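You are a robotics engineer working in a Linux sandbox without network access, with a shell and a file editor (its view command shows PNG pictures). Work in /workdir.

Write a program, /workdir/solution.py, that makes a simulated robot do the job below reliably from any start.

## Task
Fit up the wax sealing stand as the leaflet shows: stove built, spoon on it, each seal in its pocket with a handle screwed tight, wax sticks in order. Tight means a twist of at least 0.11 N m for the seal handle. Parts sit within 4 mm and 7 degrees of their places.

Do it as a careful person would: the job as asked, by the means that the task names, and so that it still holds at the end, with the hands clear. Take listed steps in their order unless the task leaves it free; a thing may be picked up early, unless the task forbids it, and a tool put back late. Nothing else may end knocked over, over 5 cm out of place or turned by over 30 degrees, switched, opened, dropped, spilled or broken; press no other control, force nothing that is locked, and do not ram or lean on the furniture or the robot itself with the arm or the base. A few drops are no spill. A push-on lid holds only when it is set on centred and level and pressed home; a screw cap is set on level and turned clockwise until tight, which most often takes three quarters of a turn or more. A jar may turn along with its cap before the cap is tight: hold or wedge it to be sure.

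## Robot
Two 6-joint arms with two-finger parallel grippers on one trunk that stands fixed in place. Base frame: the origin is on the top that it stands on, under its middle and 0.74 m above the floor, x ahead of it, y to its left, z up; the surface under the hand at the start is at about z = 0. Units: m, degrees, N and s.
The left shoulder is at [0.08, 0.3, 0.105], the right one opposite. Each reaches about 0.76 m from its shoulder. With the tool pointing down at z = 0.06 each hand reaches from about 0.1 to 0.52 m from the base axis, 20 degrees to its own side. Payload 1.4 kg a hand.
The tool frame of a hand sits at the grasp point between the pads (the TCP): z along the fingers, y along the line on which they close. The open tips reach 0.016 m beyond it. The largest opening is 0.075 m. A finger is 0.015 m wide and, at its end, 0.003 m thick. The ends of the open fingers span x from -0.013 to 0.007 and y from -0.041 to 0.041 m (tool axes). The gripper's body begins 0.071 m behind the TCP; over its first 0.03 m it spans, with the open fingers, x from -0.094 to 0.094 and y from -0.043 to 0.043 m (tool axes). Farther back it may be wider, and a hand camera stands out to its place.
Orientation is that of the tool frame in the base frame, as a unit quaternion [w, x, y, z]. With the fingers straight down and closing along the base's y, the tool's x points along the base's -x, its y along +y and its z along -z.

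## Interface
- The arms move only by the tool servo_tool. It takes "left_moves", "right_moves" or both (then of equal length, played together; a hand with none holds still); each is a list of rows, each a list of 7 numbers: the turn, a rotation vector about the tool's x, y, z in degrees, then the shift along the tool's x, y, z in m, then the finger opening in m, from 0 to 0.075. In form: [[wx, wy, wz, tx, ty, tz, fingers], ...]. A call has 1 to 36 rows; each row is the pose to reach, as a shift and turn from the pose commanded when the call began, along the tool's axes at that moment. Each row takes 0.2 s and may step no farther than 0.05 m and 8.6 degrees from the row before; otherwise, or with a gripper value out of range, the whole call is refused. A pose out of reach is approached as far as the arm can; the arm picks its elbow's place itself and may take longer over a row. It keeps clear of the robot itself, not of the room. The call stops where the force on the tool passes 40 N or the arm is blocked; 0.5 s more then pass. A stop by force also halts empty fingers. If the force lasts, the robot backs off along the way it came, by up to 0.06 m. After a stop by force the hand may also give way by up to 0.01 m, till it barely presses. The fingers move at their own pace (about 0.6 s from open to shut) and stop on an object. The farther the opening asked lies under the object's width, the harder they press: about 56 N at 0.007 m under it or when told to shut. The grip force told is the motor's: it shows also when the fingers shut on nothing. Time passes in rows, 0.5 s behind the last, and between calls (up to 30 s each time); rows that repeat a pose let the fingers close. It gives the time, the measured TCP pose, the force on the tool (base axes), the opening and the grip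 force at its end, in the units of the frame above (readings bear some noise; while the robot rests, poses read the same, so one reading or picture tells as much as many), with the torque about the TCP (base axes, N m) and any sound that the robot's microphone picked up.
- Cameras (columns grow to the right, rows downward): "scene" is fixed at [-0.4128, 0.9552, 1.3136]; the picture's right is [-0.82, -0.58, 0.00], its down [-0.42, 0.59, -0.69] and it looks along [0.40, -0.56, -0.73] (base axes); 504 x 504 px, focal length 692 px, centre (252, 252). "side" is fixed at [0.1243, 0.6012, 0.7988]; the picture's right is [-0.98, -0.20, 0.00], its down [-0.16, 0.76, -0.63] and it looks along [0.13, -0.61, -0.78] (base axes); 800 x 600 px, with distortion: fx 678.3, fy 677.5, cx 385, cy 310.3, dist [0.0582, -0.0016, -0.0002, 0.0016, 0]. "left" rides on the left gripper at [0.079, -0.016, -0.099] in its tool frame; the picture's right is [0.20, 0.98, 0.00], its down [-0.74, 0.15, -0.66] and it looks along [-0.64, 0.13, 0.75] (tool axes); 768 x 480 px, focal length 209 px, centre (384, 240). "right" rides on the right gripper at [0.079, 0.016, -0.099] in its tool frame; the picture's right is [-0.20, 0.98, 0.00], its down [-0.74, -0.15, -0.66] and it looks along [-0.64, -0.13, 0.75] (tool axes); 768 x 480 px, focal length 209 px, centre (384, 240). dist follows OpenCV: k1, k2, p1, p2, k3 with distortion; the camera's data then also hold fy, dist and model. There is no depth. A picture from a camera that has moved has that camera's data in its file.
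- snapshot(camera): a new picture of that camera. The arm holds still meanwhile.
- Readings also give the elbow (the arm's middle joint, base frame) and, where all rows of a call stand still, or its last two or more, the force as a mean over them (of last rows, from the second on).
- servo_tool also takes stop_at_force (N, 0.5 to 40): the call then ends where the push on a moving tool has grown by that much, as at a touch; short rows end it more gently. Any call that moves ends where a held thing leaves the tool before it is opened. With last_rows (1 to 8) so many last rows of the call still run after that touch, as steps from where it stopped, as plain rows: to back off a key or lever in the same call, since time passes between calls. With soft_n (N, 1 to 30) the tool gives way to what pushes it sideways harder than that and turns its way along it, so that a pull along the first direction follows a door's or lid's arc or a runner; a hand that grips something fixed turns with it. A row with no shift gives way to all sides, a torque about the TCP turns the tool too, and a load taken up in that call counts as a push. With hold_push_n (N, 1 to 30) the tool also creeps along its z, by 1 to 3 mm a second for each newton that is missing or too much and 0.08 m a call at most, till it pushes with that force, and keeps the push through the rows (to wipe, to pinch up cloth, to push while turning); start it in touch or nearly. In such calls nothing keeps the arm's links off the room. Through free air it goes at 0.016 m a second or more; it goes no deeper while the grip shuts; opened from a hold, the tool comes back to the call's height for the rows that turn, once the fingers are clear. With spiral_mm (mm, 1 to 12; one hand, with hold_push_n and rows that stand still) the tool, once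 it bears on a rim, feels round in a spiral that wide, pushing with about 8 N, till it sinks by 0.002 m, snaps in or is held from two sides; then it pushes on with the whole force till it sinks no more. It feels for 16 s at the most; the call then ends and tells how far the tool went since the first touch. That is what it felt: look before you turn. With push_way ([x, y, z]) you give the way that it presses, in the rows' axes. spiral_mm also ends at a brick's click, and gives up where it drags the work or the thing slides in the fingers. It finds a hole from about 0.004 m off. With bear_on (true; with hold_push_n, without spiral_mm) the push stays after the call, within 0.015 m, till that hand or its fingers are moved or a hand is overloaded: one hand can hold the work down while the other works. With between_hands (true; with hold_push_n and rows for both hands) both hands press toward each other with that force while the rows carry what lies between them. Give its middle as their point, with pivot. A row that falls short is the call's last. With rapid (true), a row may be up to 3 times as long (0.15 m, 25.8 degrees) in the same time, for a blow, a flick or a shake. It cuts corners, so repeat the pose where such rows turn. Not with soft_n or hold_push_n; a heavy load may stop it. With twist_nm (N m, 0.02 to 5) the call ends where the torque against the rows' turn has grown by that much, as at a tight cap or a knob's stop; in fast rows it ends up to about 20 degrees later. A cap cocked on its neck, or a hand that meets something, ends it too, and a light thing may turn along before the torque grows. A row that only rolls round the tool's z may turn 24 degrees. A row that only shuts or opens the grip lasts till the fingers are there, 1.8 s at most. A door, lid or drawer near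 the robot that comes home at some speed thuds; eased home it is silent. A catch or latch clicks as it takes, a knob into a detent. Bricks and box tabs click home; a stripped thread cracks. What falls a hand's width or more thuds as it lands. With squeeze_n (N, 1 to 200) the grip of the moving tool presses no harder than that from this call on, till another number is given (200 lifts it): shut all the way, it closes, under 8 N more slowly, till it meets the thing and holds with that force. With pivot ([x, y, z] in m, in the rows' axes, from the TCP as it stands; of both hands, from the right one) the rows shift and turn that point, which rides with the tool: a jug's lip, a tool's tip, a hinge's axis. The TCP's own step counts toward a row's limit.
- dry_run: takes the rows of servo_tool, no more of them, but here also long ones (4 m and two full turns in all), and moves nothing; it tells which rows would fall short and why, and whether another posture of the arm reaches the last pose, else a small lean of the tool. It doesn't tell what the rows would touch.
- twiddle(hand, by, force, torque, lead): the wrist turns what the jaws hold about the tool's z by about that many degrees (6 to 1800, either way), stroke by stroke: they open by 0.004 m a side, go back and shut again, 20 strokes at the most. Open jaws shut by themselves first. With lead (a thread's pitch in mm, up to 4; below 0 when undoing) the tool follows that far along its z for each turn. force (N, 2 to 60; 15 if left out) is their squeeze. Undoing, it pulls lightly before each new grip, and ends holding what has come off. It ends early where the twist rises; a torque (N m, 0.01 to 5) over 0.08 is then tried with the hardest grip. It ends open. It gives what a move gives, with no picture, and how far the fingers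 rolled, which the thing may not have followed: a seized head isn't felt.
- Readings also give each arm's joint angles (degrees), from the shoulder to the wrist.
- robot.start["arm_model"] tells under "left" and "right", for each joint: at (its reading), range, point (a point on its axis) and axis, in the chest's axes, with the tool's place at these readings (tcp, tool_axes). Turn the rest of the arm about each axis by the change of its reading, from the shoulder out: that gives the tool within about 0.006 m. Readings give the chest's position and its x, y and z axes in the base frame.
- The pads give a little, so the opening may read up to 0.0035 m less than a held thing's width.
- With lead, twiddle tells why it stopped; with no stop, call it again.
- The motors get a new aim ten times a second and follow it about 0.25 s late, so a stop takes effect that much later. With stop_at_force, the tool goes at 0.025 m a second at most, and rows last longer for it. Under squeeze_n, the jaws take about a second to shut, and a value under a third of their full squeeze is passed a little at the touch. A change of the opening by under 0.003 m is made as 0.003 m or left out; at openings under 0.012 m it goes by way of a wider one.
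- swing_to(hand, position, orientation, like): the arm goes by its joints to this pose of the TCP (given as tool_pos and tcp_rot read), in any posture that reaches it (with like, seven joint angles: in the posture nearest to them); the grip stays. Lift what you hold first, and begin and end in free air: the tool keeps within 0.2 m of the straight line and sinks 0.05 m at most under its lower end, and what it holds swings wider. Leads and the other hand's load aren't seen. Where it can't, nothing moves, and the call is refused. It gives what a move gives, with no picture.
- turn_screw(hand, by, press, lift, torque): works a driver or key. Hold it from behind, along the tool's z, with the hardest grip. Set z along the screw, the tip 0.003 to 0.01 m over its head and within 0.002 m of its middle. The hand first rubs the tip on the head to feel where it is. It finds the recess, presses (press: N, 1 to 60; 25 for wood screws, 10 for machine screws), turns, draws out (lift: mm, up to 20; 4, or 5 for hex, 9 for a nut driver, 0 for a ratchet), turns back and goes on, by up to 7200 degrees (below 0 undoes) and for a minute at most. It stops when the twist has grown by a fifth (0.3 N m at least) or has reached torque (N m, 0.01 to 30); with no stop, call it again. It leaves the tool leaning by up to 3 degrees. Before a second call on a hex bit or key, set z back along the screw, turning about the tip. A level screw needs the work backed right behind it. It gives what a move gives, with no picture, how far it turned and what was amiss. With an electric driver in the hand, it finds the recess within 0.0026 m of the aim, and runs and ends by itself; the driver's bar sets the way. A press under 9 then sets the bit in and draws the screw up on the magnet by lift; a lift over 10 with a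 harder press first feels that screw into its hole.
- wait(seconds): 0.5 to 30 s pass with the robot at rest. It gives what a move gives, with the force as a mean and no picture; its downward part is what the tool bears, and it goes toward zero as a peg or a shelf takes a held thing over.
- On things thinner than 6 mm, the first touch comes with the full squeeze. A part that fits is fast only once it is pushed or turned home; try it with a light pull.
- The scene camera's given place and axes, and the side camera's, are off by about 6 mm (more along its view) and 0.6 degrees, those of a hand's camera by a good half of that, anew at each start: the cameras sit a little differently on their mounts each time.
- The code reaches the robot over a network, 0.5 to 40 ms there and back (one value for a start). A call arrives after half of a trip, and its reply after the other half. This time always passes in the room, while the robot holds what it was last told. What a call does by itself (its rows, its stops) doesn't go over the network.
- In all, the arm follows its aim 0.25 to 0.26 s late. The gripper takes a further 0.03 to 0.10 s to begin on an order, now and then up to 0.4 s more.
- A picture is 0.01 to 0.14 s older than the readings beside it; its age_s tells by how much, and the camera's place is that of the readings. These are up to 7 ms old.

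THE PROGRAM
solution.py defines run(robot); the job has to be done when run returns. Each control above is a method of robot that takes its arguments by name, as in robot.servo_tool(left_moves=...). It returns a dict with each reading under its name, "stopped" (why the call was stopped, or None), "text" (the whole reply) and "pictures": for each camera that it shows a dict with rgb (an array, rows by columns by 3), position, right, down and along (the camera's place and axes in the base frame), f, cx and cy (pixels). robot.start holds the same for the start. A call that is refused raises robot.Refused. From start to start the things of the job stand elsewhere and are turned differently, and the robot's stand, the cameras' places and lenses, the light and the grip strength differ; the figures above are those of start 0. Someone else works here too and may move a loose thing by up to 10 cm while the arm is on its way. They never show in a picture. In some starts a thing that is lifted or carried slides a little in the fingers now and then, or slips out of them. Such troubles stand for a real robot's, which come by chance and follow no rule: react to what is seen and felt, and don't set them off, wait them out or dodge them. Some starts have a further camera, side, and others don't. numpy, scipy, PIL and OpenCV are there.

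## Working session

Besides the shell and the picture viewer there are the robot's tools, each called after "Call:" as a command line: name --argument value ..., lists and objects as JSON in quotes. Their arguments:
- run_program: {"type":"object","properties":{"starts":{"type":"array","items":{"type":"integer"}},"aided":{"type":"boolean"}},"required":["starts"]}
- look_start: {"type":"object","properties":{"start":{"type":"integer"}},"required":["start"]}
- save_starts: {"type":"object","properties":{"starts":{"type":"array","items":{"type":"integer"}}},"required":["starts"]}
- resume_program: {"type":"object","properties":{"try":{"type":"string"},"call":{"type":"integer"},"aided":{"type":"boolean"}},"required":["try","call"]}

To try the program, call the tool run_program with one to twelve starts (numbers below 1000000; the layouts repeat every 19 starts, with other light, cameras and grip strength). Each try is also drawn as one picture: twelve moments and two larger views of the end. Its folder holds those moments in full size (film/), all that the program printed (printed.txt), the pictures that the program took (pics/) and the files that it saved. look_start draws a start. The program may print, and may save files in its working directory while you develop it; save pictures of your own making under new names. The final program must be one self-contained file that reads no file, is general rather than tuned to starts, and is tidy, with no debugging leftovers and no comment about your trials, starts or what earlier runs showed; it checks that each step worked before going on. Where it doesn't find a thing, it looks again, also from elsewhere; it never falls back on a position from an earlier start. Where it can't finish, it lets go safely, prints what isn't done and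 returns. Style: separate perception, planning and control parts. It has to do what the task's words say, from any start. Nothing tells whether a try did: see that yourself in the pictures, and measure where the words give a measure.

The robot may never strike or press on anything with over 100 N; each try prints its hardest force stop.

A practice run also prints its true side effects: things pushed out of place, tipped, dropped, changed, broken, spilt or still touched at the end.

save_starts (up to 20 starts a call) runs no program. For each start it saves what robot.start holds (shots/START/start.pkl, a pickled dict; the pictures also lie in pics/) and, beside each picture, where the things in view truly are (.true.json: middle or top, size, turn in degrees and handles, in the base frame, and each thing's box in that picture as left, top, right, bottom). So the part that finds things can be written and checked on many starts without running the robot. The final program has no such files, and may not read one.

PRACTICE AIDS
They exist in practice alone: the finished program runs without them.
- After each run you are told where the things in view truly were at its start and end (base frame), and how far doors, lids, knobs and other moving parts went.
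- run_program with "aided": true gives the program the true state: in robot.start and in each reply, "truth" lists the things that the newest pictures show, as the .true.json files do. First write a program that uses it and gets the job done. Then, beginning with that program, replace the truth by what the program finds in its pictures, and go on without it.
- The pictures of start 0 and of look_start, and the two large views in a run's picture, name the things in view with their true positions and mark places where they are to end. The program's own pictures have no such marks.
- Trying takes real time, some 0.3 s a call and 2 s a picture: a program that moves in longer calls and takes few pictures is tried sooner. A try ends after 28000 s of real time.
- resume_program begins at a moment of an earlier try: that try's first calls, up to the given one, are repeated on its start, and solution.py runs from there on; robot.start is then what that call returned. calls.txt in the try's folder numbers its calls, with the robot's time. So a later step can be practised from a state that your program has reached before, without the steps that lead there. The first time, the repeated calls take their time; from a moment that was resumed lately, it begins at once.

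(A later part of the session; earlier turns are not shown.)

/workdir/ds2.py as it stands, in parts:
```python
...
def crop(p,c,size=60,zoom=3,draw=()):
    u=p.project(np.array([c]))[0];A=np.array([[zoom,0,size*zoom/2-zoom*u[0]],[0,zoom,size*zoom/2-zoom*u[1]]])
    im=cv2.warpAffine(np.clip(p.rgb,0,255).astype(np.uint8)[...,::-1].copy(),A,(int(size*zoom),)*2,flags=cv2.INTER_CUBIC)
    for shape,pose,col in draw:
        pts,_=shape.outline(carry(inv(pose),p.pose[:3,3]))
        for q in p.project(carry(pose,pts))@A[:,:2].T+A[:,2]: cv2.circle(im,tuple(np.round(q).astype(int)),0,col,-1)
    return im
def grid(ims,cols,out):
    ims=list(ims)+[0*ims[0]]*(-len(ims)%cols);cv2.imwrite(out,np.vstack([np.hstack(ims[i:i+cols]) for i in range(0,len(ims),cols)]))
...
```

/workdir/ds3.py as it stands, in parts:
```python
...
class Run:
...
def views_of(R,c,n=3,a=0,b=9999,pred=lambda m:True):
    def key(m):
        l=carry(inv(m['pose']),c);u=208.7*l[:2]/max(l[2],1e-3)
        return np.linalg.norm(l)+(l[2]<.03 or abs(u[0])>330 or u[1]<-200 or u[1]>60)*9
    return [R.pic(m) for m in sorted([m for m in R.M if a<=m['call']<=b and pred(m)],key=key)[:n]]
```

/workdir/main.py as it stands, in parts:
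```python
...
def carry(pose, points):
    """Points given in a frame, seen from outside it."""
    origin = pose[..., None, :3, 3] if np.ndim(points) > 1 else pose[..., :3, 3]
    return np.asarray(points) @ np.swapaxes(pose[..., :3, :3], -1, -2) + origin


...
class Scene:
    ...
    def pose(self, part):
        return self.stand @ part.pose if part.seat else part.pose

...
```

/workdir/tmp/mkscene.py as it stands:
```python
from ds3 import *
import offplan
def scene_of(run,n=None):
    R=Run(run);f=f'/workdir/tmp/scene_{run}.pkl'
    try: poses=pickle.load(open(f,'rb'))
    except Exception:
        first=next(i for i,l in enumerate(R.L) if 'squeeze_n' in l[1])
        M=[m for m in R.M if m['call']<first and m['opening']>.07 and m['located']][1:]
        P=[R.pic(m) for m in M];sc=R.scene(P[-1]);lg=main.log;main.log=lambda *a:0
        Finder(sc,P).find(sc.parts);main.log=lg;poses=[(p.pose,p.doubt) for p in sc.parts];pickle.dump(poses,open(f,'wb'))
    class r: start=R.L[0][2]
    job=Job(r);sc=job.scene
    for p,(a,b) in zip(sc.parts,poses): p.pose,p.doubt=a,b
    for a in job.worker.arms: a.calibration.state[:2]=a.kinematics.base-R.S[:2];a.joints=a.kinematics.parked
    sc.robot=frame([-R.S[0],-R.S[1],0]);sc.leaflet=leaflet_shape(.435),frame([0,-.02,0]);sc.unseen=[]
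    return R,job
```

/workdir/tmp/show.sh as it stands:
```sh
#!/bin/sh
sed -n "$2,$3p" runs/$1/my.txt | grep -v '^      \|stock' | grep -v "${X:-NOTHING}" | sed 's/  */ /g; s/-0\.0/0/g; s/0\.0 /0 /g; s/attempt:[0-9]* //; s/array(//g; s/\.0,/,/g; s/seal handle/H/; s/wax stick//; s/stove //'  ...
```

```bash
cd /workdir && W=150 tmp/show.sh 020_start75 136 150; W=150 tmp/show.sh 020_start75 196 218; echo; W=170 tmp/show.sh 020_start50 26 36;  W=170 tmp/show.sh 020_start50 192 204; W=150 tmp/show.sh 020_start50 265 280; echo;  W=150 tmp/show.sh 020_start49 274 312
```

```text
 track square seal 0 -0.2 -0.2 | 0.2 -0.3 0.1 106 0.67
 seated True (35 -40 45 y0 t0)
hexagon seal right 1.64 [[19, 16, 107, 27, 85, -11.0], [33, 23, 92, 36, 100, 14.0]] t 311/209
 track hexagon seal 0 0 0 | 0 0 0 90 0.01
TROUBLE the hexagon seal is not where it was t 315/211 fill:2280 pick:1998
 survey 1 0.24 2 0
 survey 28 0.28 4 0
 seek 0.13 [('hexagon seal', [ -46., -193., 23.]), '(-46 -193 23 y-79 t0)')]
hexagon seal right 1.48 [[24, 1, 125, 26, 82, -17.0], [32, 23, 93, 35, 91, 0]] t 330/220
 track hexagon seal 0 -0.1 0 | 0 0 -0.1 90 0.78
 pick 0.03 -0.1 2.0 1.9 | 0.2 -0.6 0.6 [ 40 9 0 8 242]
 track hexagon seal 0.1 -0.1 0 | 0 0 -0.2 180 0.75
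 pick 0.012 0.4 -0.2 0 | 0 -0.1 0.1 [ 17 2 0 8 208]
 track hexagon seal 0.1 -0.1 0 | 0 -0.1 -0.2 257 0.71
 felt -0.5 -1.6 -3.9 | -0.3 0.3 0 [-0.3 -0.3 3.8] [-0.9 -0.3 -1.3]
 in hand 0 0.1 0 | -0.1 -0.1 0.1 71 0.57 0.57 0.1 0.0241 T(-0 0 -0 t0/1)
 down -0.3 -1.3 -3.7 | -0.4 0.3 -0.1 [-0.1 -1.2 3.1] [-0.9 -0.3 -1.4]
 track H -0.2 -0.1 0.9 | -0.2 0.2 0 219 0.69
 seated True (35 -40 90 y-111 t0)
 route cost 37.6
 strokes right 19 [[29, 44, 48, 77, 51, -74.0], [47, 44, 48, 77, 130, 70.0]]
 stroke 0.00 1.2 0.1 0.9 | 0.3 -0.2 0 0.0248 0.01 [-0.9 -0.2 -1.1] (34 -41 89 y114 t1)
 stroke 0.38 -0.9 -1.6 0 | -0.3 0.1 0.1 0.0248 0.01 [-0.8 -0.2 -1.2] (38 -42 90 y-19 t4)
 stroke 0.75 -1.7 -1.6 -0.5 | -0.2 0.2 0 0.0246 0.03 [-0.7 -0.1 -1. ] (35 -40 88 y-153 t0)
 stroke 1.12 0.5 0.4 0.8 | 0 0 0.1 0.0248 02 [-0.7 -0.1 -1.4] (35 -41 88 y73 t1)
 stroke 1.50 0.5 -0.8 0.9 | 0 0 0.1 0.0248 0.03 [-0.7 -0. -1.4] (41 -45 89 y-60 t8)
 stroke 1.88 -1.7 -0.1 -0.4 | -0.3 0.2 0 0.0248 0.01 [-0.7 0.1 -1.3] (34 -41 87 y166 t1)
 stroke 2.25 0.8 -0.7 1.6 | 0.1 -0.2 -0.1 0.0246 0.00 [-0.7 0.1 -1.7] (35 -41 87 y32 t1)
 stroke 2.62 1.2 1.5 1.7 | 0.1 -0.2 0 0.0248 0.00 [-0.7 0.2 -2. ] (41 -45 87 y-102 t9)
 stroke 3.00 0.2 0.4 -1.2 | 0 0 0.1 0.0248 0.00 [-0.6 0.3 -2.3] (41 -44 87 y124 t8)
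 stroke 3.38 -0.4 -0.2 0.7 | 0 -0.1 -0.2 0.0249 03 [-0.6 0.3 -2.2] (39 -43 86 y-10 t5)
 stroke 3.75 0.3 0.4 -0.4 | -0.1 0 0.2 0.0246 0.16 [-0.7 0.3 -1.8] (35 -40 85 y-113 t0)
 stroke 4.12 0 -1.0 -0.6 | -0.1 0.2 0 0.0246 0.11 [-0.7 0.4 -2.1] (34 -40 85 y-113 t1)
 stroke 4.50 -0.4 -0.5 -0.6 | -0.2 0 -0.3 0.0246 0.17 [-0.6 0.4 -2.3] (35 -40 87 y-113 t0)
 track H -0.2 0 -0.2 | -0.2 0.2 0 236 0.63
H right 1.78 [[26, 29, 98, 62, 114, -71.0], [32, 3, 127, -9, 93, 0]] t 644/365
 track H 0.5 -0.2 0 | 0 0 0.5 101 0.57

tea light right 1.44 [[64, 15, 112, 26, 93, 10.0], [34, 13, 108, 31, 91, 6.0]] t 90/37
 track tea light 0 0 0 | 0 0 0 92 0.00
TROUBLE the tea light is not where it was t 110/39 fill:2280 pick:1998
 survey 3 0.24 3 0
 track leg 0.1 0.1 0 | 0 0.1 0 190 0.58
 track plate 0.1 -0.2 0.2 | 0.1 0 0.1 484 0.78
 survey 33 0.28 4 0
 seek 0.13 [('tea light', [-113., 268., 16.]), '(-113 268 16 y32 t0)')]
tea light left 1.54 [[43, -25, 146, 29, 100, 25.0], [49, 30, 83, 35, 90, 7.0]] t 127/51
 seated True (-33 -73 45 y-90 t0)
H right 2.00 [[-37, -2, 132, 26, 65, -37.0], [-3, 21, 105, 60, 38, 87.0]] t 435/278
 track H 0 -0.1 0 | 0 0 0 85 0.13
TROUBLE the H is not where it was t 441/280 fill:2280 pick:1998
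 survey 2 0.24 2 0
 track H 0.2 -0.4 -0.1 | 0 0 -0.4 227 0.53
 survey 32 0.28 3 1
 seek 0.13 [('H', [ -10., -346., 20.]), '(-10 -346 20 y-67 t84)')]
H right 2.32 [[-38, 0, 130, 27, 64, -41.0], [-3, 22, 104, 61, 38, 86.0]] t 454/287
 track H 0 0.1 0.1 | 0 -0.1 0.3 87 0.58
 pick 0.03 -0.5 -0.7 0.6 | -0.1 0.1 -0.3 [ 0 0 0 22 113]
 track H 0 0.1 0 | 0 -0.1 0.3 161 0.56
 stroke 3.75 -0.2 0.7 -0.1 | 0.1 0 0 0.0246 0.19 [-0.6 1.1 5.4] (36 -105 85 y-158 t0)
 track H -0.3 0.2 -0.2 | 0.2 0.3 0 248 0.65
 survey 1 0.24 2 0
 track H 1.3 0.4 -0.2 | -0.4 0.1 -1.7 258 0.61
TROUBLE there is no way to take the H to its place t 910/466 fill:2277 plan:2271
 survey 1 0.24 2 0
 track H 0.4 0.1 -0.1 | -0.2 0 -0.4 254 0.66
 survey 1 0.24 2 0
 track H 0.2 0 -0.1 | -0.1 0 -0.2 253 0.65
TROUBLE there is no way to take the H to its place t 927/475 fill:2277 plan:2271
 survey 1 0.24 2 0
 track H 0.2 0.1 0 | -0.1 0 -0.5 243 0.60
TROUBLE there is no way to take the H to its place t 936/480 fill:2277 plan:2271
 survey 1 0.24 2 0
 track H -0.2 -0.1 0.1 | 0.1 0 0.3 253 0.61
melting spoon left 4.48 [[38, -2, 132, 68, 86, 105.0], [55, 36, 64, 67, 105, -34.0]] t 945/485

 stroke 3.33 -0.2 -0.7 0.3 | 0 0.1 0.1 0.0246 0.02 [-0.8 1.1 5.9] (-32 -73 85 y-85 t0)
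 stroke 3.75 -0.2 -0.4 -0.2 | 0 0.1 0.1 0.0246 0.21 [-0.7 1.1 6.1] (-33 -72 85 y-176 t0)
 track H -0.2 0.3 -0.2 | 0.2 0.3 0 247 0.64
melting spoon left 3.51 [[64, 28, 101, 71, 96, 29.0], [17, 22, 89, 60, 70, 113.0]] t 1033/501
 track melting spoon 0.1 0.7 -0.1 | -0.1 0.3 -1.3 159 0.54
 pick 0.03 -0.4 -2.2 -2.3 | -0.1 -0.5 1.4 [ 5 15 58 47 185]
 track melting spoon 0 0.8 -0.1 | -0.2 0.3 -1.6 313 0.56
 pick 0.012 0.3 -1.3 -0.7 | 0 -0.1 0.3 [ 7 15 64 31 181]
 track melting spoon -0.2 0.6 -0.2 | -0.6 0.8 -1.6 481 0.56
 pick 0 -0.1 -0.9 -0.3 | 0.4 -0.5 -0.1 [ 6 15 70 33 172]
 gripped 0.0099 0.012
 in hand -0.1 -4.6 2.1 | 19.8 -0.6 7.0 115 0.35 0.70 9.1 0.0099 DOUBT T(1 0 1 t17/6)
 in hand 0.1 -4.8 1.2 | 20 -0.4 6.9 114 0.46 0.71 8.2 0.0099 DOUBT T(-1 -0 1 t2/22)
 WITNESS 2 [125. 122. -22.] 0.1 -4.7 1.5 | 19.7 0.3 6.8 207 0.33 0.53 T(1 -0 -0 t20/21)
TROUBLE a pose is out of reach t 1074/519 fill:2281 place:2168 insert:2137 settle:1849 line:1840 path_of:1776
 in hand 0 -0.2 0 | 0.5 0 0 114 0.72 0.72 0.3 0.0099 T(0 0 -2 t3/4)
 survey 1 0.24 2 0
 survey 33 0.28 4 0
 seek 0.13 [('melting spoon', [-139., 141., 15.]), '(-139 140 16 y30 t4)')]
 survey 1 0.24 2 0
 track plate 0.5 0.2 0.3 | -0.3 -0.3 0.2 344 0.63
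melting spoon left 1.53 [[48, -3, 129, 47, 110, 82.0], [28, 29, 72, 67, 72, -55.0]] t 1118/544
 track melting spoon -0.1 0 0 | 0 0 0 145 0.71
 pick 0.03 -0.2 -0.5 1.3 | -0.1 0 0.5 [ 35 26 12 30 156]
 track melting spoon -0.1 -0.1 -0.2 | -0.1 0.1 0 292 0.73
 pick 0.012 -0.4 0 0.3 | 0.2 0.2 -0.1 [ 30 7 10 36 142]
 track melting spoon -0.1 -0.1 -0.2 | -0.1 0.1 -0.1 436 0.73
 pick 0 -0.6 0.4 0.3 | 0.1 -0.1 -0.1 [ 28 0 9 36 133]
 gripped 0.0105 0.012
 in hand 2.1 -0.6 -0.7 | 2.4 1.0 -0.8 45 0.59 0.74 2.8 0.0105 DOUBT T(0 -0 -1 t2/4)
 in hand 1.9 -0.8 -1.1 | 3.5 0.8 -1.3 42 0.54 0.76 2.9 0.0105 DOUBT T(-0 1 -1 t2/2)
 WITNESS 2 [-129. -118. -25.] -0.2 -0.6 -0.3 | 2.8 -0.8 -1.0 133 0.44 0.51 T(-0 -0 -0 t3/2)
 in hand 0.2 0 0 | 0.1 0.1 0.1 45 0.55 0.55 0.3 0.0105 T(-1 0 -1 t1/6)
 hover 90 -0.4 1.0 2.7 | -0.1 -0.3 0 [ 36 48 0 21 152] [-0.9 1. 7.8]
 in hand 0.2 0 0 | 0.1 0.1 0.1 44 0.62 0.62 0.3 0.0105 T(-0 0 -0 t2/5)
 felt -1.7 1.8 -8.0 | 0.8 1.0 0 [2. 0.2 0.6] [-0.9 0.9 7.7]
 in hand 0.2 0 0 | 0.1 0.1 0.1 44 0.62 0.62 0.3 0.0105 T(-0 0 -1 t2/5)
 down -0.8 0.8 -8.7 | 0.3 0.4 0 [ 1.1 -0.7 3. ] [-0.9 0.9 7.8]
```

```bash
cd /workdir && grep -h leaflet runs/019*/my.txt runs/020*/my.txt; cat > tmp/s10.py <<'E'
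from mkscene import *
R=Run('020_start75')
for i,(n,k,r) in enumerate(R.L):
    if 315<i<365 and n=='servo_tool' and 'squeeze_n' not in k:
        T=r.get('truth',[]);f=lambda nm:[((np.array(t['centre'])-R.S)*1e3).round().tolist()+[t['yaw'],t['tilt']] for t in T if t['name']==nm and abs(t['centre'][1]-R.S[1]+.04)<.045]
        print(i,len(k.get('left_moves',[])),r['left_opening'],r['left_force'],f('square seal'),f('seal handle'),f('sealing stand')[:1])
R,job=scene_of('020_start50');sc=job.scene
p=max((p for p in sc.parts if p.kind is HANDLE),key=lambda p:p.pose[0,3]);c=carry(p.pose,HANDLE.middle);print(p.pose.round(3).tolist())
P=views_of(R,c,9)[::3]
grid([crop(q,c,260,1.6,[(HANDLE.shape,p.pose,(0,255,0))]) for q in P],3,'tmp/a.png')
E
./py tmp/s10.py
```

```text
leaflet 0.004000000000000059 0.9726202726364136 -0.02168113390604655
leaflet 0.004000000000000059 0.8971369178206833 -0.007321139338621899
leaflet 0.02800000000000008 0.9100255829947336 -0.012771841408549875
leaflet 0.0020000000000000573 0.9642697927114126 -0.007107994945372565
leaflet 0.010000000000000064 0.9168344497680664 -0.011046996930750404
leaflet 0.0020000000000000573 0.9520427499498639 -0.007703932320199362
leaflet 0.024000000000000077 0.8971835772196451 -0.005801767217642945
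leaflet 0.004000000000000059 0.9510742470070168 -0.0029001662798244935
317 0 0.0683 [0.2, 0.1, 0.0] [[35.0, -39.0, 46.0, 0.0, 9]] [[35.0, -32.0, 89.0, 75.0, 9]] [[-1.0, 0.0, 51.0, -90.0, 0]]
320 0 0.0683 [0.9, -0.1, -0.7] [[36.0, -41.0, 46.0, -1.0, 8]] [[41.0, -45.0, 89.0, -60.0, 8]] [[-1.0, 0.0, 51.0, -90.0, 0]]
322 0 0.0683 [0.1, -0.2, -0.1] [[35.0, -41.0, 45.0, 0.0, 0]] [[35.0, -41.0, 87.0, -58.0, 0]] [[-1.0, 0.0, 51.0, -90.0, 0]]
325 0 0.0683 [0.4, -0.2, -0.1] [[35.0, -40.0, 45.0, -2.0, 1]] [[34.0, -41.0, 87.0, 166.0, 1]] [[-1.0, 0.0, 51.0, -90.0, 0]]
327 0 0.0683 [0.3, -0.3, -0.4] [[35.0, -41.0, 45.0, 0.0, 0]] [[35.0, -41.0, 87.0, 168.0, 0]] [[-1.0, 0.0, 51.0, -90.0, 0]]
330 0 0.0683 [-0.1, -0.8, 0.0] [[35.0, -40.0, 45.0, -2.0, 1]] [[35.0, -41.0, 87.0, 32.0, 1]] [[-1.0, 0.0, 51.0, -90.0, 0]]
332 0 0.0683 [-0.5, -0.5, 0.8] [[35.0, -39.0, 46.0, 0.0, 9]] [[35.0, -32.0, 87.0, 33.0, 9]] [[-1.0, 0.0, 51.0, -90.0, 0]]
335 0 0.0683 [0.0, 0.8, -0.9] [[36.0, -41.0, 46.0, 0.0, 8]] [[41.0, -45.0, 87.0, -102.0, 9]] [[-1.0, 0.0, 51.0, -90.0, 0]]
337 0 0.0683 [0.1, -0.1, 0.0] [[35.0, -39.0, 46.0, 0.0, 9]] [[34.0, -32.0, 87.0, -101.0, 9]] [[-1.0, 0.0, 51.0, -90.0, 0]]
340 0 0.0683 [0.6, -0.1, -0.2] [[36.0, -41.0, 46.0, 0.0, 8]] [[41.0, -44.0, 87.0, 124.0, 8]] [[-1.0, 0.0, 51.0, -90.0, 0]]
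342 0 0.0683 [-0.1, -0.1, 0.6] [[35.0, -39.0, 46.0, 0.0, 9]] [[35.0, -33.0, 86.0, 125.0, 9]] [[-1.0, 0.0, 51.0, -90.0, 0]]
345 0 0.0683 [0.7, 0.4, 0.0] [[36.0, -41.0, 46.0, -1.0, 5]] [[39.0, -43.0, 86.0, -10.0, 5]] [[-1.0, 0.0, 51.0, -90.0, 0]]
347 0 0.0683 [-0.5, -0.2, -0.5] [[35.0, -41.0, 45.0, 0.0, 0]] [[35.0, -41.0, 85.0, -9.0, 0]] [[-1.0, 0.0, 51.0, -90.0, 0]]
350 0 0.0683 [0.0, -0.3, 0.4] [[35.0, -40.0, 45.0, -2.0, 0]] [[35.0, -40.0, 85.0, -113.0, 0]] [[-1.0, 0.0, 51.0, -90.0, 0]]
352 0 0.0683 [-0.6, 0.1, -0.1] [[35.0, -39.0, 46.0, 0.0, 9]] [[35.0, -33.0, 86.0, -111.0, 9]] [[-1.0, 0.0, 51.0, -90.0, 0]]
355 0 0.0683 [-0.1, -1.0, 0.0] [[35.0, -40.0, 45.0, -2.0, 1]] [[34.0, -40.0, 85.0, -113.0, 1]] [[-1.0, 0.0, 51.0, -90.0, 0]]
357 0 0.0683 [0.7, -0.4, 0.7] [[35.0, -39.0, 46.0, 0.0, 9]] [[35.0, -33.0, 86.0, -111.0, 9]] [[-1.0, 0.0, 51.0, -90.0, 0]]
360 0 0.0683 [-0.4, 0.7, -0.2] [[35.0, -40.0, 46.0, -2.0, 0]] [[35.0, -40.0, 87.0, -113.0, 0]] [[-1.0, 0.0, 51.0, -90.0, 0]]
364 0 0.0683 [-0.1, 1.2, 0.2] [[35.0, -40.0, 45.0, -1.0, 0]] [[35.0, -40.0, 85.0, -112.0, 0]] [[-1.0, 0.0, 51.0, -90.0, 0]]
[[-0.028, 0.96, 0.278, 0.103], [0.096, 0.279, -0.955, -0.215], [-0.995, 0.0, -0.1, 0.018], [0.0, 0.0, 0.0, 1.0]]
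```

View /workdir/tmp/a.png

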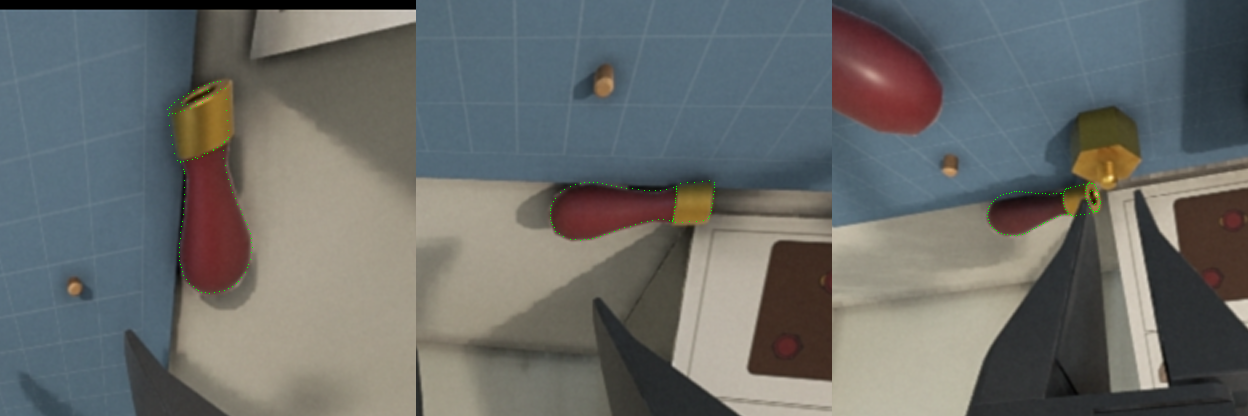

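```bash
cd /workdir && wc -l src/* && cat src/45_plan.py
```

```text
   149 src/00_head.py
    15 src/01_dev.py
    73 src/05_solid.py
   351 src/10_things.py
   299 src/20_picture.py
    67 src/30_fit.py
   103 src/35_scene.py
   187 src/37_find.py
   172 src/40_kin.py
   262 src/45_plan.py
   190 src/60_arm.py
   347 src/70_skills.py
   112 src/80_job.py
  2327 total
class Relief:
    """The height of everything over the table, widened by a series of margins."""

    CORNER, SIZE = np.array([-0.6, -0.7]), np.array([1000, 1400])  # a pixel is a millimetre
    MARGINS = np.array([0, 1, 2, 3, 4, 6, 9, 13, 20])

    def __init__(self, bodies):
        pieces = [carry(pose, solid.rings[k:k + 2].reshape(-1, 3)) for shape, pose in bodies
                  for solid in shape.solids for k in range(len(solid.rings) - 1)]
        heights = np.zeros(self.SIZE, np.float32)
        for piece in sorted(pieces, key=lambda piece: piece[:, 2].max()):
            hull = cv2.convexHull((16000 * (piece[:, :2] - self.CORNER)[:, ::-1]).astype(np.int32))
            cv2.fillConvexPoly(heights, hull, float(piece[:, 2].max()), shift=4)
        layers = []
        for margin in range(self.MARGINS[-1] + 1):
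            if margin in self.MARGINS:
                layers.append(heights)
            heights = cv2.dilate(heights, cv2.getStructuringElement((cv2.MORPH_CROSS, cv2.MORPH_RECT)[margin % 2], (3, 3)))
        self.layers = np.stack(layers, -1)

    def clearance(self, points, drop=0.0):
        """How far each set of points, lowered by drop, is sideways from whatever is higher; negative inside things."""
        index = np.clip((1000 * (points[..., :2] - self.CORNER)).round().astype(int), 0, self.SIZE - 1)
        free = self.layers[index[..., 0], index[..., 1]] <= points[..., 2:] - drop
        return 1e-3 * np.r_[-1, self.MARGINS][free.all(-2).sum(-1)]

    def tightness(self, tools, links, openings, drop=0.0, wanted=0.0):
        """How hemmed in the hand is: 0 with room to spare, 1 in touch."""
        fingers = np.concatenate([on_finger(FINGER, side, 0) + side * np.multiply.outer(openings, Y / 2)[..., None, :]
                                  for side in (-1, 1)], -2)
        fingers = carry(tools, fingers)
        tips = np.tile(FINGER[:, 2] > -0.005, 2)
        groups = [(fingers[:, tips], -0.0005, 0.006), (fingers[:, ~tips], 0.0, 0.009),
                  (carry(tools, HAND), 0.006, 0.02), (carry(links, WRIST), 0.01, 0.02)]
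        grazing = 0.4 * (self.clearance(fingers[:, tips], drop + 0.003) < 0)
        return np.max([grazing] + [1 - self.clearance(points, low + drop) / max(room, wanted) for points, low, room in groups], 0)


def backed(tools, distance):
    """Tool poses drawn back upward, in the plane of the pads."""
    closing = tools[..., :3, 1]
    return shifted(tools, distance * unit(Z - closing * closing[..., 2:]))


def rate(arm, tools, openings, relief, drop=0.0):
    """The cost of each tool pose for an arm; infinite where it is out of reach or too tight."""
    shape, tools = tools.shape[:-2], tools.reshape(-1, 4, 4)
    openings = np.broadcast_to(openings, shape).ravel()
    joints, links = arm.calibration.joints_for(tools)
    costs = np.full(len(tools), np.inf)
    for chunk in np.array_split(np.flatnonzero(arm.kinematics.room(joints) > rad(3)), len(tools) // 500 + 1):
        tightness = relief.tightness(tools[chunk], links[chunk], openings[chunk], drop)
        strain = arm.kinematics.strain(joints[chunk])
        costs[chunk] = np.where((tightness < 0.7) & (strain < 4), 4 * tightness ** 2 + strain, np.inf)
    return costs.reshape(shape)


def joint_steps(start, end):
    count = int(np.abs((end - start) / rad([4, 4, 4, 6, 6, 7])).max()) + 1
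    return np.linspace(start, end, count + 1)[1:]


def plan_route(arm, goal, opening, relief):
    """A path of joint vectors to a goal: up, across and down, high enough to pass over everything."""
    kinematics = arm.kinematics

    def cost(start, end, crossing):
        joints = np.linspace(start, end, 2 * len(joint_steps(start, end)) + 1)
        if kinematics.room(joints).min() < min(0, kinematics.room(arm.joints)):
            return np.inf
        tools = arm.calibration.predict(joints, 0)
        links, total = arm.calibration.joints_for(tools)[1], 0.015 * len(joints) + 0.3 * kinematics.crowding(joints).sum()
        corners = carry(tools @ arm.load.pose, arm.load.part.kind.shape.corners) if arm.load else carry(tools, [0.016 * Z])
        for drop, wanted, weight in [(0.0, 0.006, 20), (0.02, 0.02, 2)][:1 + crossing]:
            tightness = relief.tightness(tools, links, opening, drop, wanted)
            total += weight * np.sum(np.maximum(tightness, 1 - relief.clearance(corners, drop) / wanted) ** 4)
        far = np.linalg.norm(tools[0, :2, 3] - tools[-1, :2, 3]) > 0.03
        return total + crossing * far * 100 * np.clip(STAND_TOP + 0.01 - corners[..., 2].min(-1), 0, None).sum()

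    lifts = [(0, 0)] + [(rise, pull * rise) for rise in (0.025, 0.05, 0.09, 0.14) for pull in (0, 0.6)]
    ups, downs = ([(cost(end, top, False), top) for top in (kinematics.lifted(end, *lift) for lift in lifts)
                   if np.isfinite(top).all()] for end in (arm.joints, goal))
    best, path = np.inf, None
    for (rising, up), (sinking, down) in sorted(itertools.product(ups, downs), key=lambda pair: pair[0][0] + pair[1][0]):
        total = rising + sinking + cost(up, down, True) if rising + sinking < best else np.inf
        if total < best:
            best, path = total, np.vstack([joint_steps(arm.joints, up), joint_steps(up, down), joint_steps(down, goal)])
    if path is None:
        raise Refusal('there is no free way for the arm')
    if best > 8: log('   route cost %.1f' % best)
    return path


HOVER, FINGER_ROOM = 0.03, 0.006


@dataclass
class Plan:
    cost: float
    arm: 'Arm'
    grasp: np.ndarray   # the tool's pose in the part
    width: float
    room: float         # beside each finger on the way in
    target: np.ndarray  # the part's pose at the end


def rate_grasps(arm, tools, widths, relief, room=FINGER_ROOM, hover=HOVER):
    """The cost of gripping or letting go at tool poses, with the way in from above."""
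    above = arm.calibration.joints_for(backed(tools, hover))[0]
    usable = (arm.kinematics.room(above) > rad(2)) & (np.abs(tools[..., 2, 1]) < 0.7)
    costs = np.where(usable, 3 * tools[..., 2, 1] ** 2, np.inf)
    costs[usable] += rate(arm, tools[usable], np.broadcast_to(widths, usable.shape)[usable] + 2 * room, relief)
    costs[np.isfinite(costs)] += arm.kinematics.strain(above[np.isfinite(costs)])
    return costs


def plan_move(arms, kind, pose, targets, relief):
    """The best arm, grasp and target to take a part from its pose to one of the targets; None if there is none."""
    plans = []
    for arm, (room, cost) in itertools.product(arms, [(FINGER_ROOM, 0), (FINGER_ROOM / 2, 1.5)]):
        taking = rate_grasps(arm, pose @ kind.grasps.tools, kind.grasps.widths, relief, room) + kind.grasps.costs + cost
        usable = taking < min([plan.cost for plan in plans], default=np.inf)
        grasps = kind.grasps[usable]
        costs = taking[usable] + rate_grasps(arm, targets[:, None] @ grasps.tools, grasps.widths, relief)
        if np.isfinite(costs).any():
            target, k = np.unravel_index(costs.argmin(), costs.shape)
            plans.append(Plan(costs.min(), arm, grasps.tools[k], grasps.widths[k], room, targets[target]))
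    return min(plans, key=lambda plan: plan.cost, default=None)


def free_places(kind, rests, relief):
    """Poses on free spots of the board, for a part that rests in one of some ways."""
    spots = frame([(x, y, BOARD_TOP) for x in np.arange(-0.18, 0.07, 0.04) for y in np.arange(-0.34, 0.35, 0.04)])
    places = (spots[:, None, None] @ turns(12)[:, None] @ rests).reshape(-1, 4, 4)
    corners = carry(places, kind.shape.corners) * [1, 1, 0]
    on_board = ((corners[..., :2] < BOARD[0]) & (corners[..., :2] > BOARD[2])).all((1, 2))
    return places[on_board & (relief.clearance(corners + 0.012 * Z) >= 0.02)]


def plan_aside(arm, relief):
    """A pose near by at which the held part can be put down, resting as usual if it can."""
    kind, grasp = arm.load.part.kind, inv(arm.load.pose)
    for rest in kind.rests:
        upward = (rest @ kind.symmetry @ grasp)[:, 2]
        places = free_places(kind, rest @ kind.symmetry[[np.argmin(np.abs(upward[:, 1]) + upward[:, 2])]], relief)
        costs = rate_grasps(arm, places @ grasp, arm.opening, relief) + 3 * np.linalg.norm((places - arm.held)[:, :2, 3], axis=1)
        if np.isfinite(costs).any():
            return places[costs.argmin()]
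    raise Trouble(f'there is no place to put the {kind.name} down')


def plan_staging(arms, kind, pose, targets, relief):
    """A move to a free spot on the board from which the part can go to a target; None if there is none."""
    spots = free_places(kind, kind.rests[:1], relief)
    onward = np.full(len(spots), np.inf)
    for arm in arms:
        setting = rate_grasps(arm, targets[:, None] @ kind.grasps.tools, kind.grasps.widths, relief).min(0)
        upward = (kind.rests[0] @ kind.grasps.tools)[:, 2, 2] < -0.5
        grasps, setting = kind.grasps[np.isfinite(setting) & upward], setting[np.isfinite(setting) & upward]
        taking = rate_grasps(arm, spots[:, None] @ grasps.tools, grasps.widths, relief)
        onward = np.minimum(onward, (taking + setting + grasps.costs).min(1, initial=np.inf))
    order = np.argsort(onward)[:np.isfinite(onward).sum()]
    for count in (20, 100, 500):
        places = (spots[order[:count], None] @ kind.symmetry).reshape(-1, 4, 4)
        plan = plan_move(arms, kind, pose, places, relief) if len(places) else None
        if plan:
            return plan
    return None


def plan_lead(arm, seat, target, relief):
    """The direction in which the held part is best slid into its seat."""
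    leads = carry(frame(rotation=(arm.scene.stand @ seat.pose)[:3, :3]), spin(Z, rad(seat.leads))[:, :, 0])
    tools = np.array([feeling_pose(target, seat, lead, 0, 0, 1) for lead in leads]) @ inv(arm.load.pose)
    costs = rate(arm, np.stack([tools, shifted(tools, 0.012 * Z)]), arm.opening, relief).sum(0)
    return leads[np.argsort(costs)[:max(1, np.isfinite(costs).sum())]]


def feeling_pose(target, seat, lead, ahead, height, lean):
    """The part's pose at the mouth of its seat: ahead along the lead, at a height, and at a share of its tilt."""
    mouth = target[:3, 3] + (seat.depth + height) * Z + ahead * lead
    return frame(mouth, rot(np.cross(Z, lead) * seat.tilt * lean) @ target[:3, :3])


def camera_stations(arm):
    """Tool poses all over an arm's side of the table."""
    grid = itertools.product(rad(np.arange(-90, 91, 15)), np.arange(0.12, 0.45, 0.06), (0.06, 0.1, 0.15),
                             rad(np.arange(-100, 101, 25)), rad([-15, 0, 15, 30]))
    azimuths, radii, heights, rolls, pitches = np.transpose(list(grid))
    places = np.c_[arm.calibration.state[:2] + radii[:, None] * spin(Z, azimuths)[:, :2, 0], heights]
    return tool_pose(places, azimuths, pitches) @ frame(rotation=spin(Z, rolls))


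def plan_side_views(arm, holder, relief):
    """Tool poses from which an arm sees the part in the holder's hand along the closing line, the best first."""
    tools, middle = camera_stations(arm), carry(holder.held, holder.load.part.kind.middle)
    eyes, pixels = carry(tools, arm.mount[:3, 3]), arm.blank.project(middle[None], tools @ arm.mount)[:, 0]
    balls = HAND_BALLS[HAND_BALLS[:, 3] > 0.01]
    hidden = (off_line(carry(holder.tool, balls[:, :3]), middle, eyes[:, None]) < balls[:, 3] + 0.01).any(1)
    merits = np.abs(unit(eyes - middle) @ holder.tool[:3, 1]) / np.linalg.norm(eyes - middle, axis=1)
    usable = (merits > 1.5) & ~hidden & arm.blank.within(cv2.erode(arm.blank.free, np.ones((91, 91)), borderValue=0), pixels)
    tools, eyes, merits = tools[usable], eyes[usable], merits[usable]
    for shape, place in holder.scene.screens(holder.held, [holder.load.part]):
        feet = np.broadcast_to((inv(place) @ holder.held)[:3, 3], eyes.shape)
        merits[shape.crosses(feet, carry(inv(place), eyes))] /= 3
    merits -= 0.5 * rate(arm, tools, FULL_OPENING, relief, 0.025)
    merits[~(arm.kinematics.elbow_room(arm.calibration.joints_for(tools)[0]) > 0.02)] = -np.inf
    return tools[np.argsort(-merits)[:np.isfinite(merits).sum()]]


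class Lookouts:
    """The tool poses from which the arms can take pictures, and which of some points each would show."""

    def __init__(self, arms, points, distance, relief):
        self.points, self.distance, columns = points, distance, []
        for arm in arms:
            tools = camera_stations(arm)
            tools = tools[(np.linalg.norm(tools[:, None, :2, 3] - points[:, :2], axis=2) < 0.15).any(1)]
            costs = rate(arm, tools, FULL_OPENING, relief, 0.025)
            tools, costs = tools[np.isfinite(costs)], costs[np.isfinite(costs)]
            columns.append((np.full(len(tools), arm), tools, costs, arm.calibration.joints_for(tools)[0],
                            carry(tools, arm.mount[:3, 3]), arm.blank.shows(points, distance, tools @ arm.mount)))
        self.arms, self.tools, self.costs, self.joints, self.eyes, self.fresh = (np.concatenate(c) for c in zip(*columns))
        self.counts = np.zeros(len(points))

    def note(self, picture):
        """Count what a picture shows; from about the same side it need not be seen again."""
        shown = np.flatnonzero(picture.shows(self.points, self.distance))
        self.counts[shown] += 1
        apart = angle_between(self.eyes[:, None] - self.points[shown], picture.pose[:3, 3] - self.points[shown])
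        self.fresh[:, shown] &= apart > rad(17)

    def next(self, arm, times, least):
        """The arm and pose that show the most of what is not yet seen so many times, for the least effort."""
        gains = self.fresh @ np.clip(times - self.counts, 0, None)
        effort = 1 + self.costs + np.where(self.arms == arm, np.abs(self.joints - arm.joints).max(1), 6)
        if gains.max(initial=0) < least:
            return None
        best = np.argmax(np.where(gains >= least, gains / effort, 0))
        self.fresh[best] = False
        return self.arms[best], self.tools[best]


STROKE_STEPS = 48  # to a full turn


def plan_strokes(arms, axis, relief):
    """The arm and the longest clockwise arc of tool poses around a handle that stands at the pose axis."""
    best = (0, None, None)
    grasps = pinches(raised(0.055), 0.026, 0.008, 0.004, (10, 20, 30, 40))
    for arm, grasp in itertools.product(arms, grasps.tools):
        back = heading(arm.calibration.state[:2] - axis[:2, 3]) - heading(axis[:3, 0])
        tools = axis @ turns(STROKE_STEPS, back)[::-1] @ grasp
        costs = rate_grasps(arm, tools, 0.026, relief, hover=0.02)
        for first, count in itertools.product(range(STROKE_STEPS), range(5, 22)):
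            arc = np.arange(first, min(first + count, STROKE_STEPS))
            merit = len(arc) - 3 * costs[arc].mean()
            if best[1] is None and np.isfinite(merit) or merit > best[0] and best[1]:
                best = (merit, arm, inv(axis) @ tools[arc])
    return best[1:]
```

```bash
cd /workdir && cat src/80_job.py
```

```text
# ================================================================================================= the job's steps

class Job:
    MOST_FAILURES = 8  # at one seat

    def __init__(self, robot):
        self.scene = Scene()
        self.worker = Worker(robot, self.scene)
        self.upset = None  # where trouble came up that is not yet cleared
        self.failures = Counter()

    def is_done(self, seat):
        part = self.scene.occupant(seat)
        return part is not None and (part.tight or not seat.thread)

    def next_seat(self):
        return next((seat for seat in SEATS if not self.is_done(seat) and self.failures[seat] < self.MOST_FAILURES
                     and all(map(self.scene.occupant, seat.covers))), None)

    def take_stock(self):
        pictures = self.worker.survey(self.scene.ground(0.05), 0.31, 1, self.worker.get_bearings(), 3)
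        self.scene.place_leaflet(pictures)
        Finder(self.scene, pictures).find(self.scene.parts)
        log('stock', [(p.kind.name, p.pose is not None and (carry(p.pose, p.kind.middle) * 1e3).round(), p.pose is not None and true_at(p, self.scene)) for p in self.scene.parts])
        self.worker.seek(self.scene.parts)
        self.scene.unseen = []

    def at_hand(self, kind):
        """The loose parts of a kind; they are sought if none is known."""
        parts = [part for part in self.scene.parts if part.kind is kind and not part.seat]
        if all(part.pose is None for part in parts):
            self.worker.seek(parts)
        if all(part.pose is None for part in parts):
            raise Impasse(f'no {kind.name} is to be found')
        return [part for part in parts if part.pose is not None]

    def plan(self, seat):
        """The part that goes to a seat most easily, and the plan for it. One is staged first if that is far easier."""
        def cheapest(planner):
            plans = [(part, planner(self.worker.arms, kind, part.pose, targets, relief)) for part, relief in reliefs.items()]
            return min([(plan.cost, part, plan) for part, plan in plans if plan], key=itemgetter(0), default=(np.inf, None, None))

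        kind = seat.kind
        for stagings in range(3):
            targets = self.scene.stand @ seat.pose @ kind.symmetry
            reliefs = {part: Relief(self.scene.bodies([part])) for part in self.at_hand(kind)}
            direct = cheapest(plan_move)
            cost, part, plan = cheapest(plan_staging) if direct[0] > 6 and stagings < 2 else direct
            if cost + 2 >= direct[0]:
                break
            log(' staging', part.kind.name, plan.arm.side, plan.target[:3, 3] * 1e3, cost, direct[0])
            self.worker.pick(part, plan)
            self.worker.set_down(plan.arm, plan.target)
        if direct[2] is None:
            self.worker.review(reliefs)
            raise Impasse(f'there is no way to take the {kind.name} to its place')
        return direct[1:]

    def fill(self, seat):
        """Bring a loose part to a seat, and screw it down if the seat has a thread."""
        if not self.scene.occupant(seat) and not any(self.scene.accept(part, seat) for part in self.at_hand(seat.kind)):
            part, plan = self.plan(seat)
            log(part.kind.name, plan.arm.side, '%.2f' % plan.cost, deg(plan.arm.path_of(np.array([part.pose, plan.target]) @ plan.grasp)).round().tolist(), 't', now(self))
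            turn = inv(self.scene.stand @ seat.pose) @ plan.target
            self.worker.pick(part, plan)
            self.worker.place(plan.arm, seat, turn)
        if not self.is_done(seat):
            self.worker.tighten(self.scene.occupant(seat))

    def attempt(self, action, *arguments):
        """Try an action, after clearing up any earlier trouble; returns the trouble that it ran into, if any."""
        try:
            if self.upset is not None:
                self.worker.recover(self.upset)
                self.upset = None
            action(*arguments)
        except Trouble as trouble:
            print(f'Trouble: {trouble}.')
            log('TROUBLE', trouble, 't', now(self), where())
            dev_cap(self)
            arm = self.worker.arms[0]
            arm.kinematics.shun(arm.joints, 0.3)
            self.upset = arm.tool[:3, 3] if self.upset is None else self.upset
            return trouble

    def build(self):
        """Fill the seats; then inspect the stand, and do again what is amiss."""
        for _ in range(3):
            while seat := self.next_seat():
                if trouble := self.attempt(self.fill, seat):
                    self.failures[seat] += 3 if isinstance(trouble, Impasse) else 1
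            log('inspect', now(self))
            if not self.attempt(self.worker.review, self.scene.parts) and not self.next_seat():
                break

    def do(self):
        try:
            self.take_stock()
        except Trouble as trouble:
            print(f'Trouble: {trouble}.')
        else:
            self.build()
        for _ in range(3):
            if not self.attempt(self.worker.withdraw):
                break
        undone = [seat.kind.name for seat in SEATS if not self.is_done(seat)]
        print(f'Not done: {", ".join(undone)}.' if undone else 'The stand is fitted up.')
        log('END', undone, now(self))


def run(robot):
    Job(robot).do()
```

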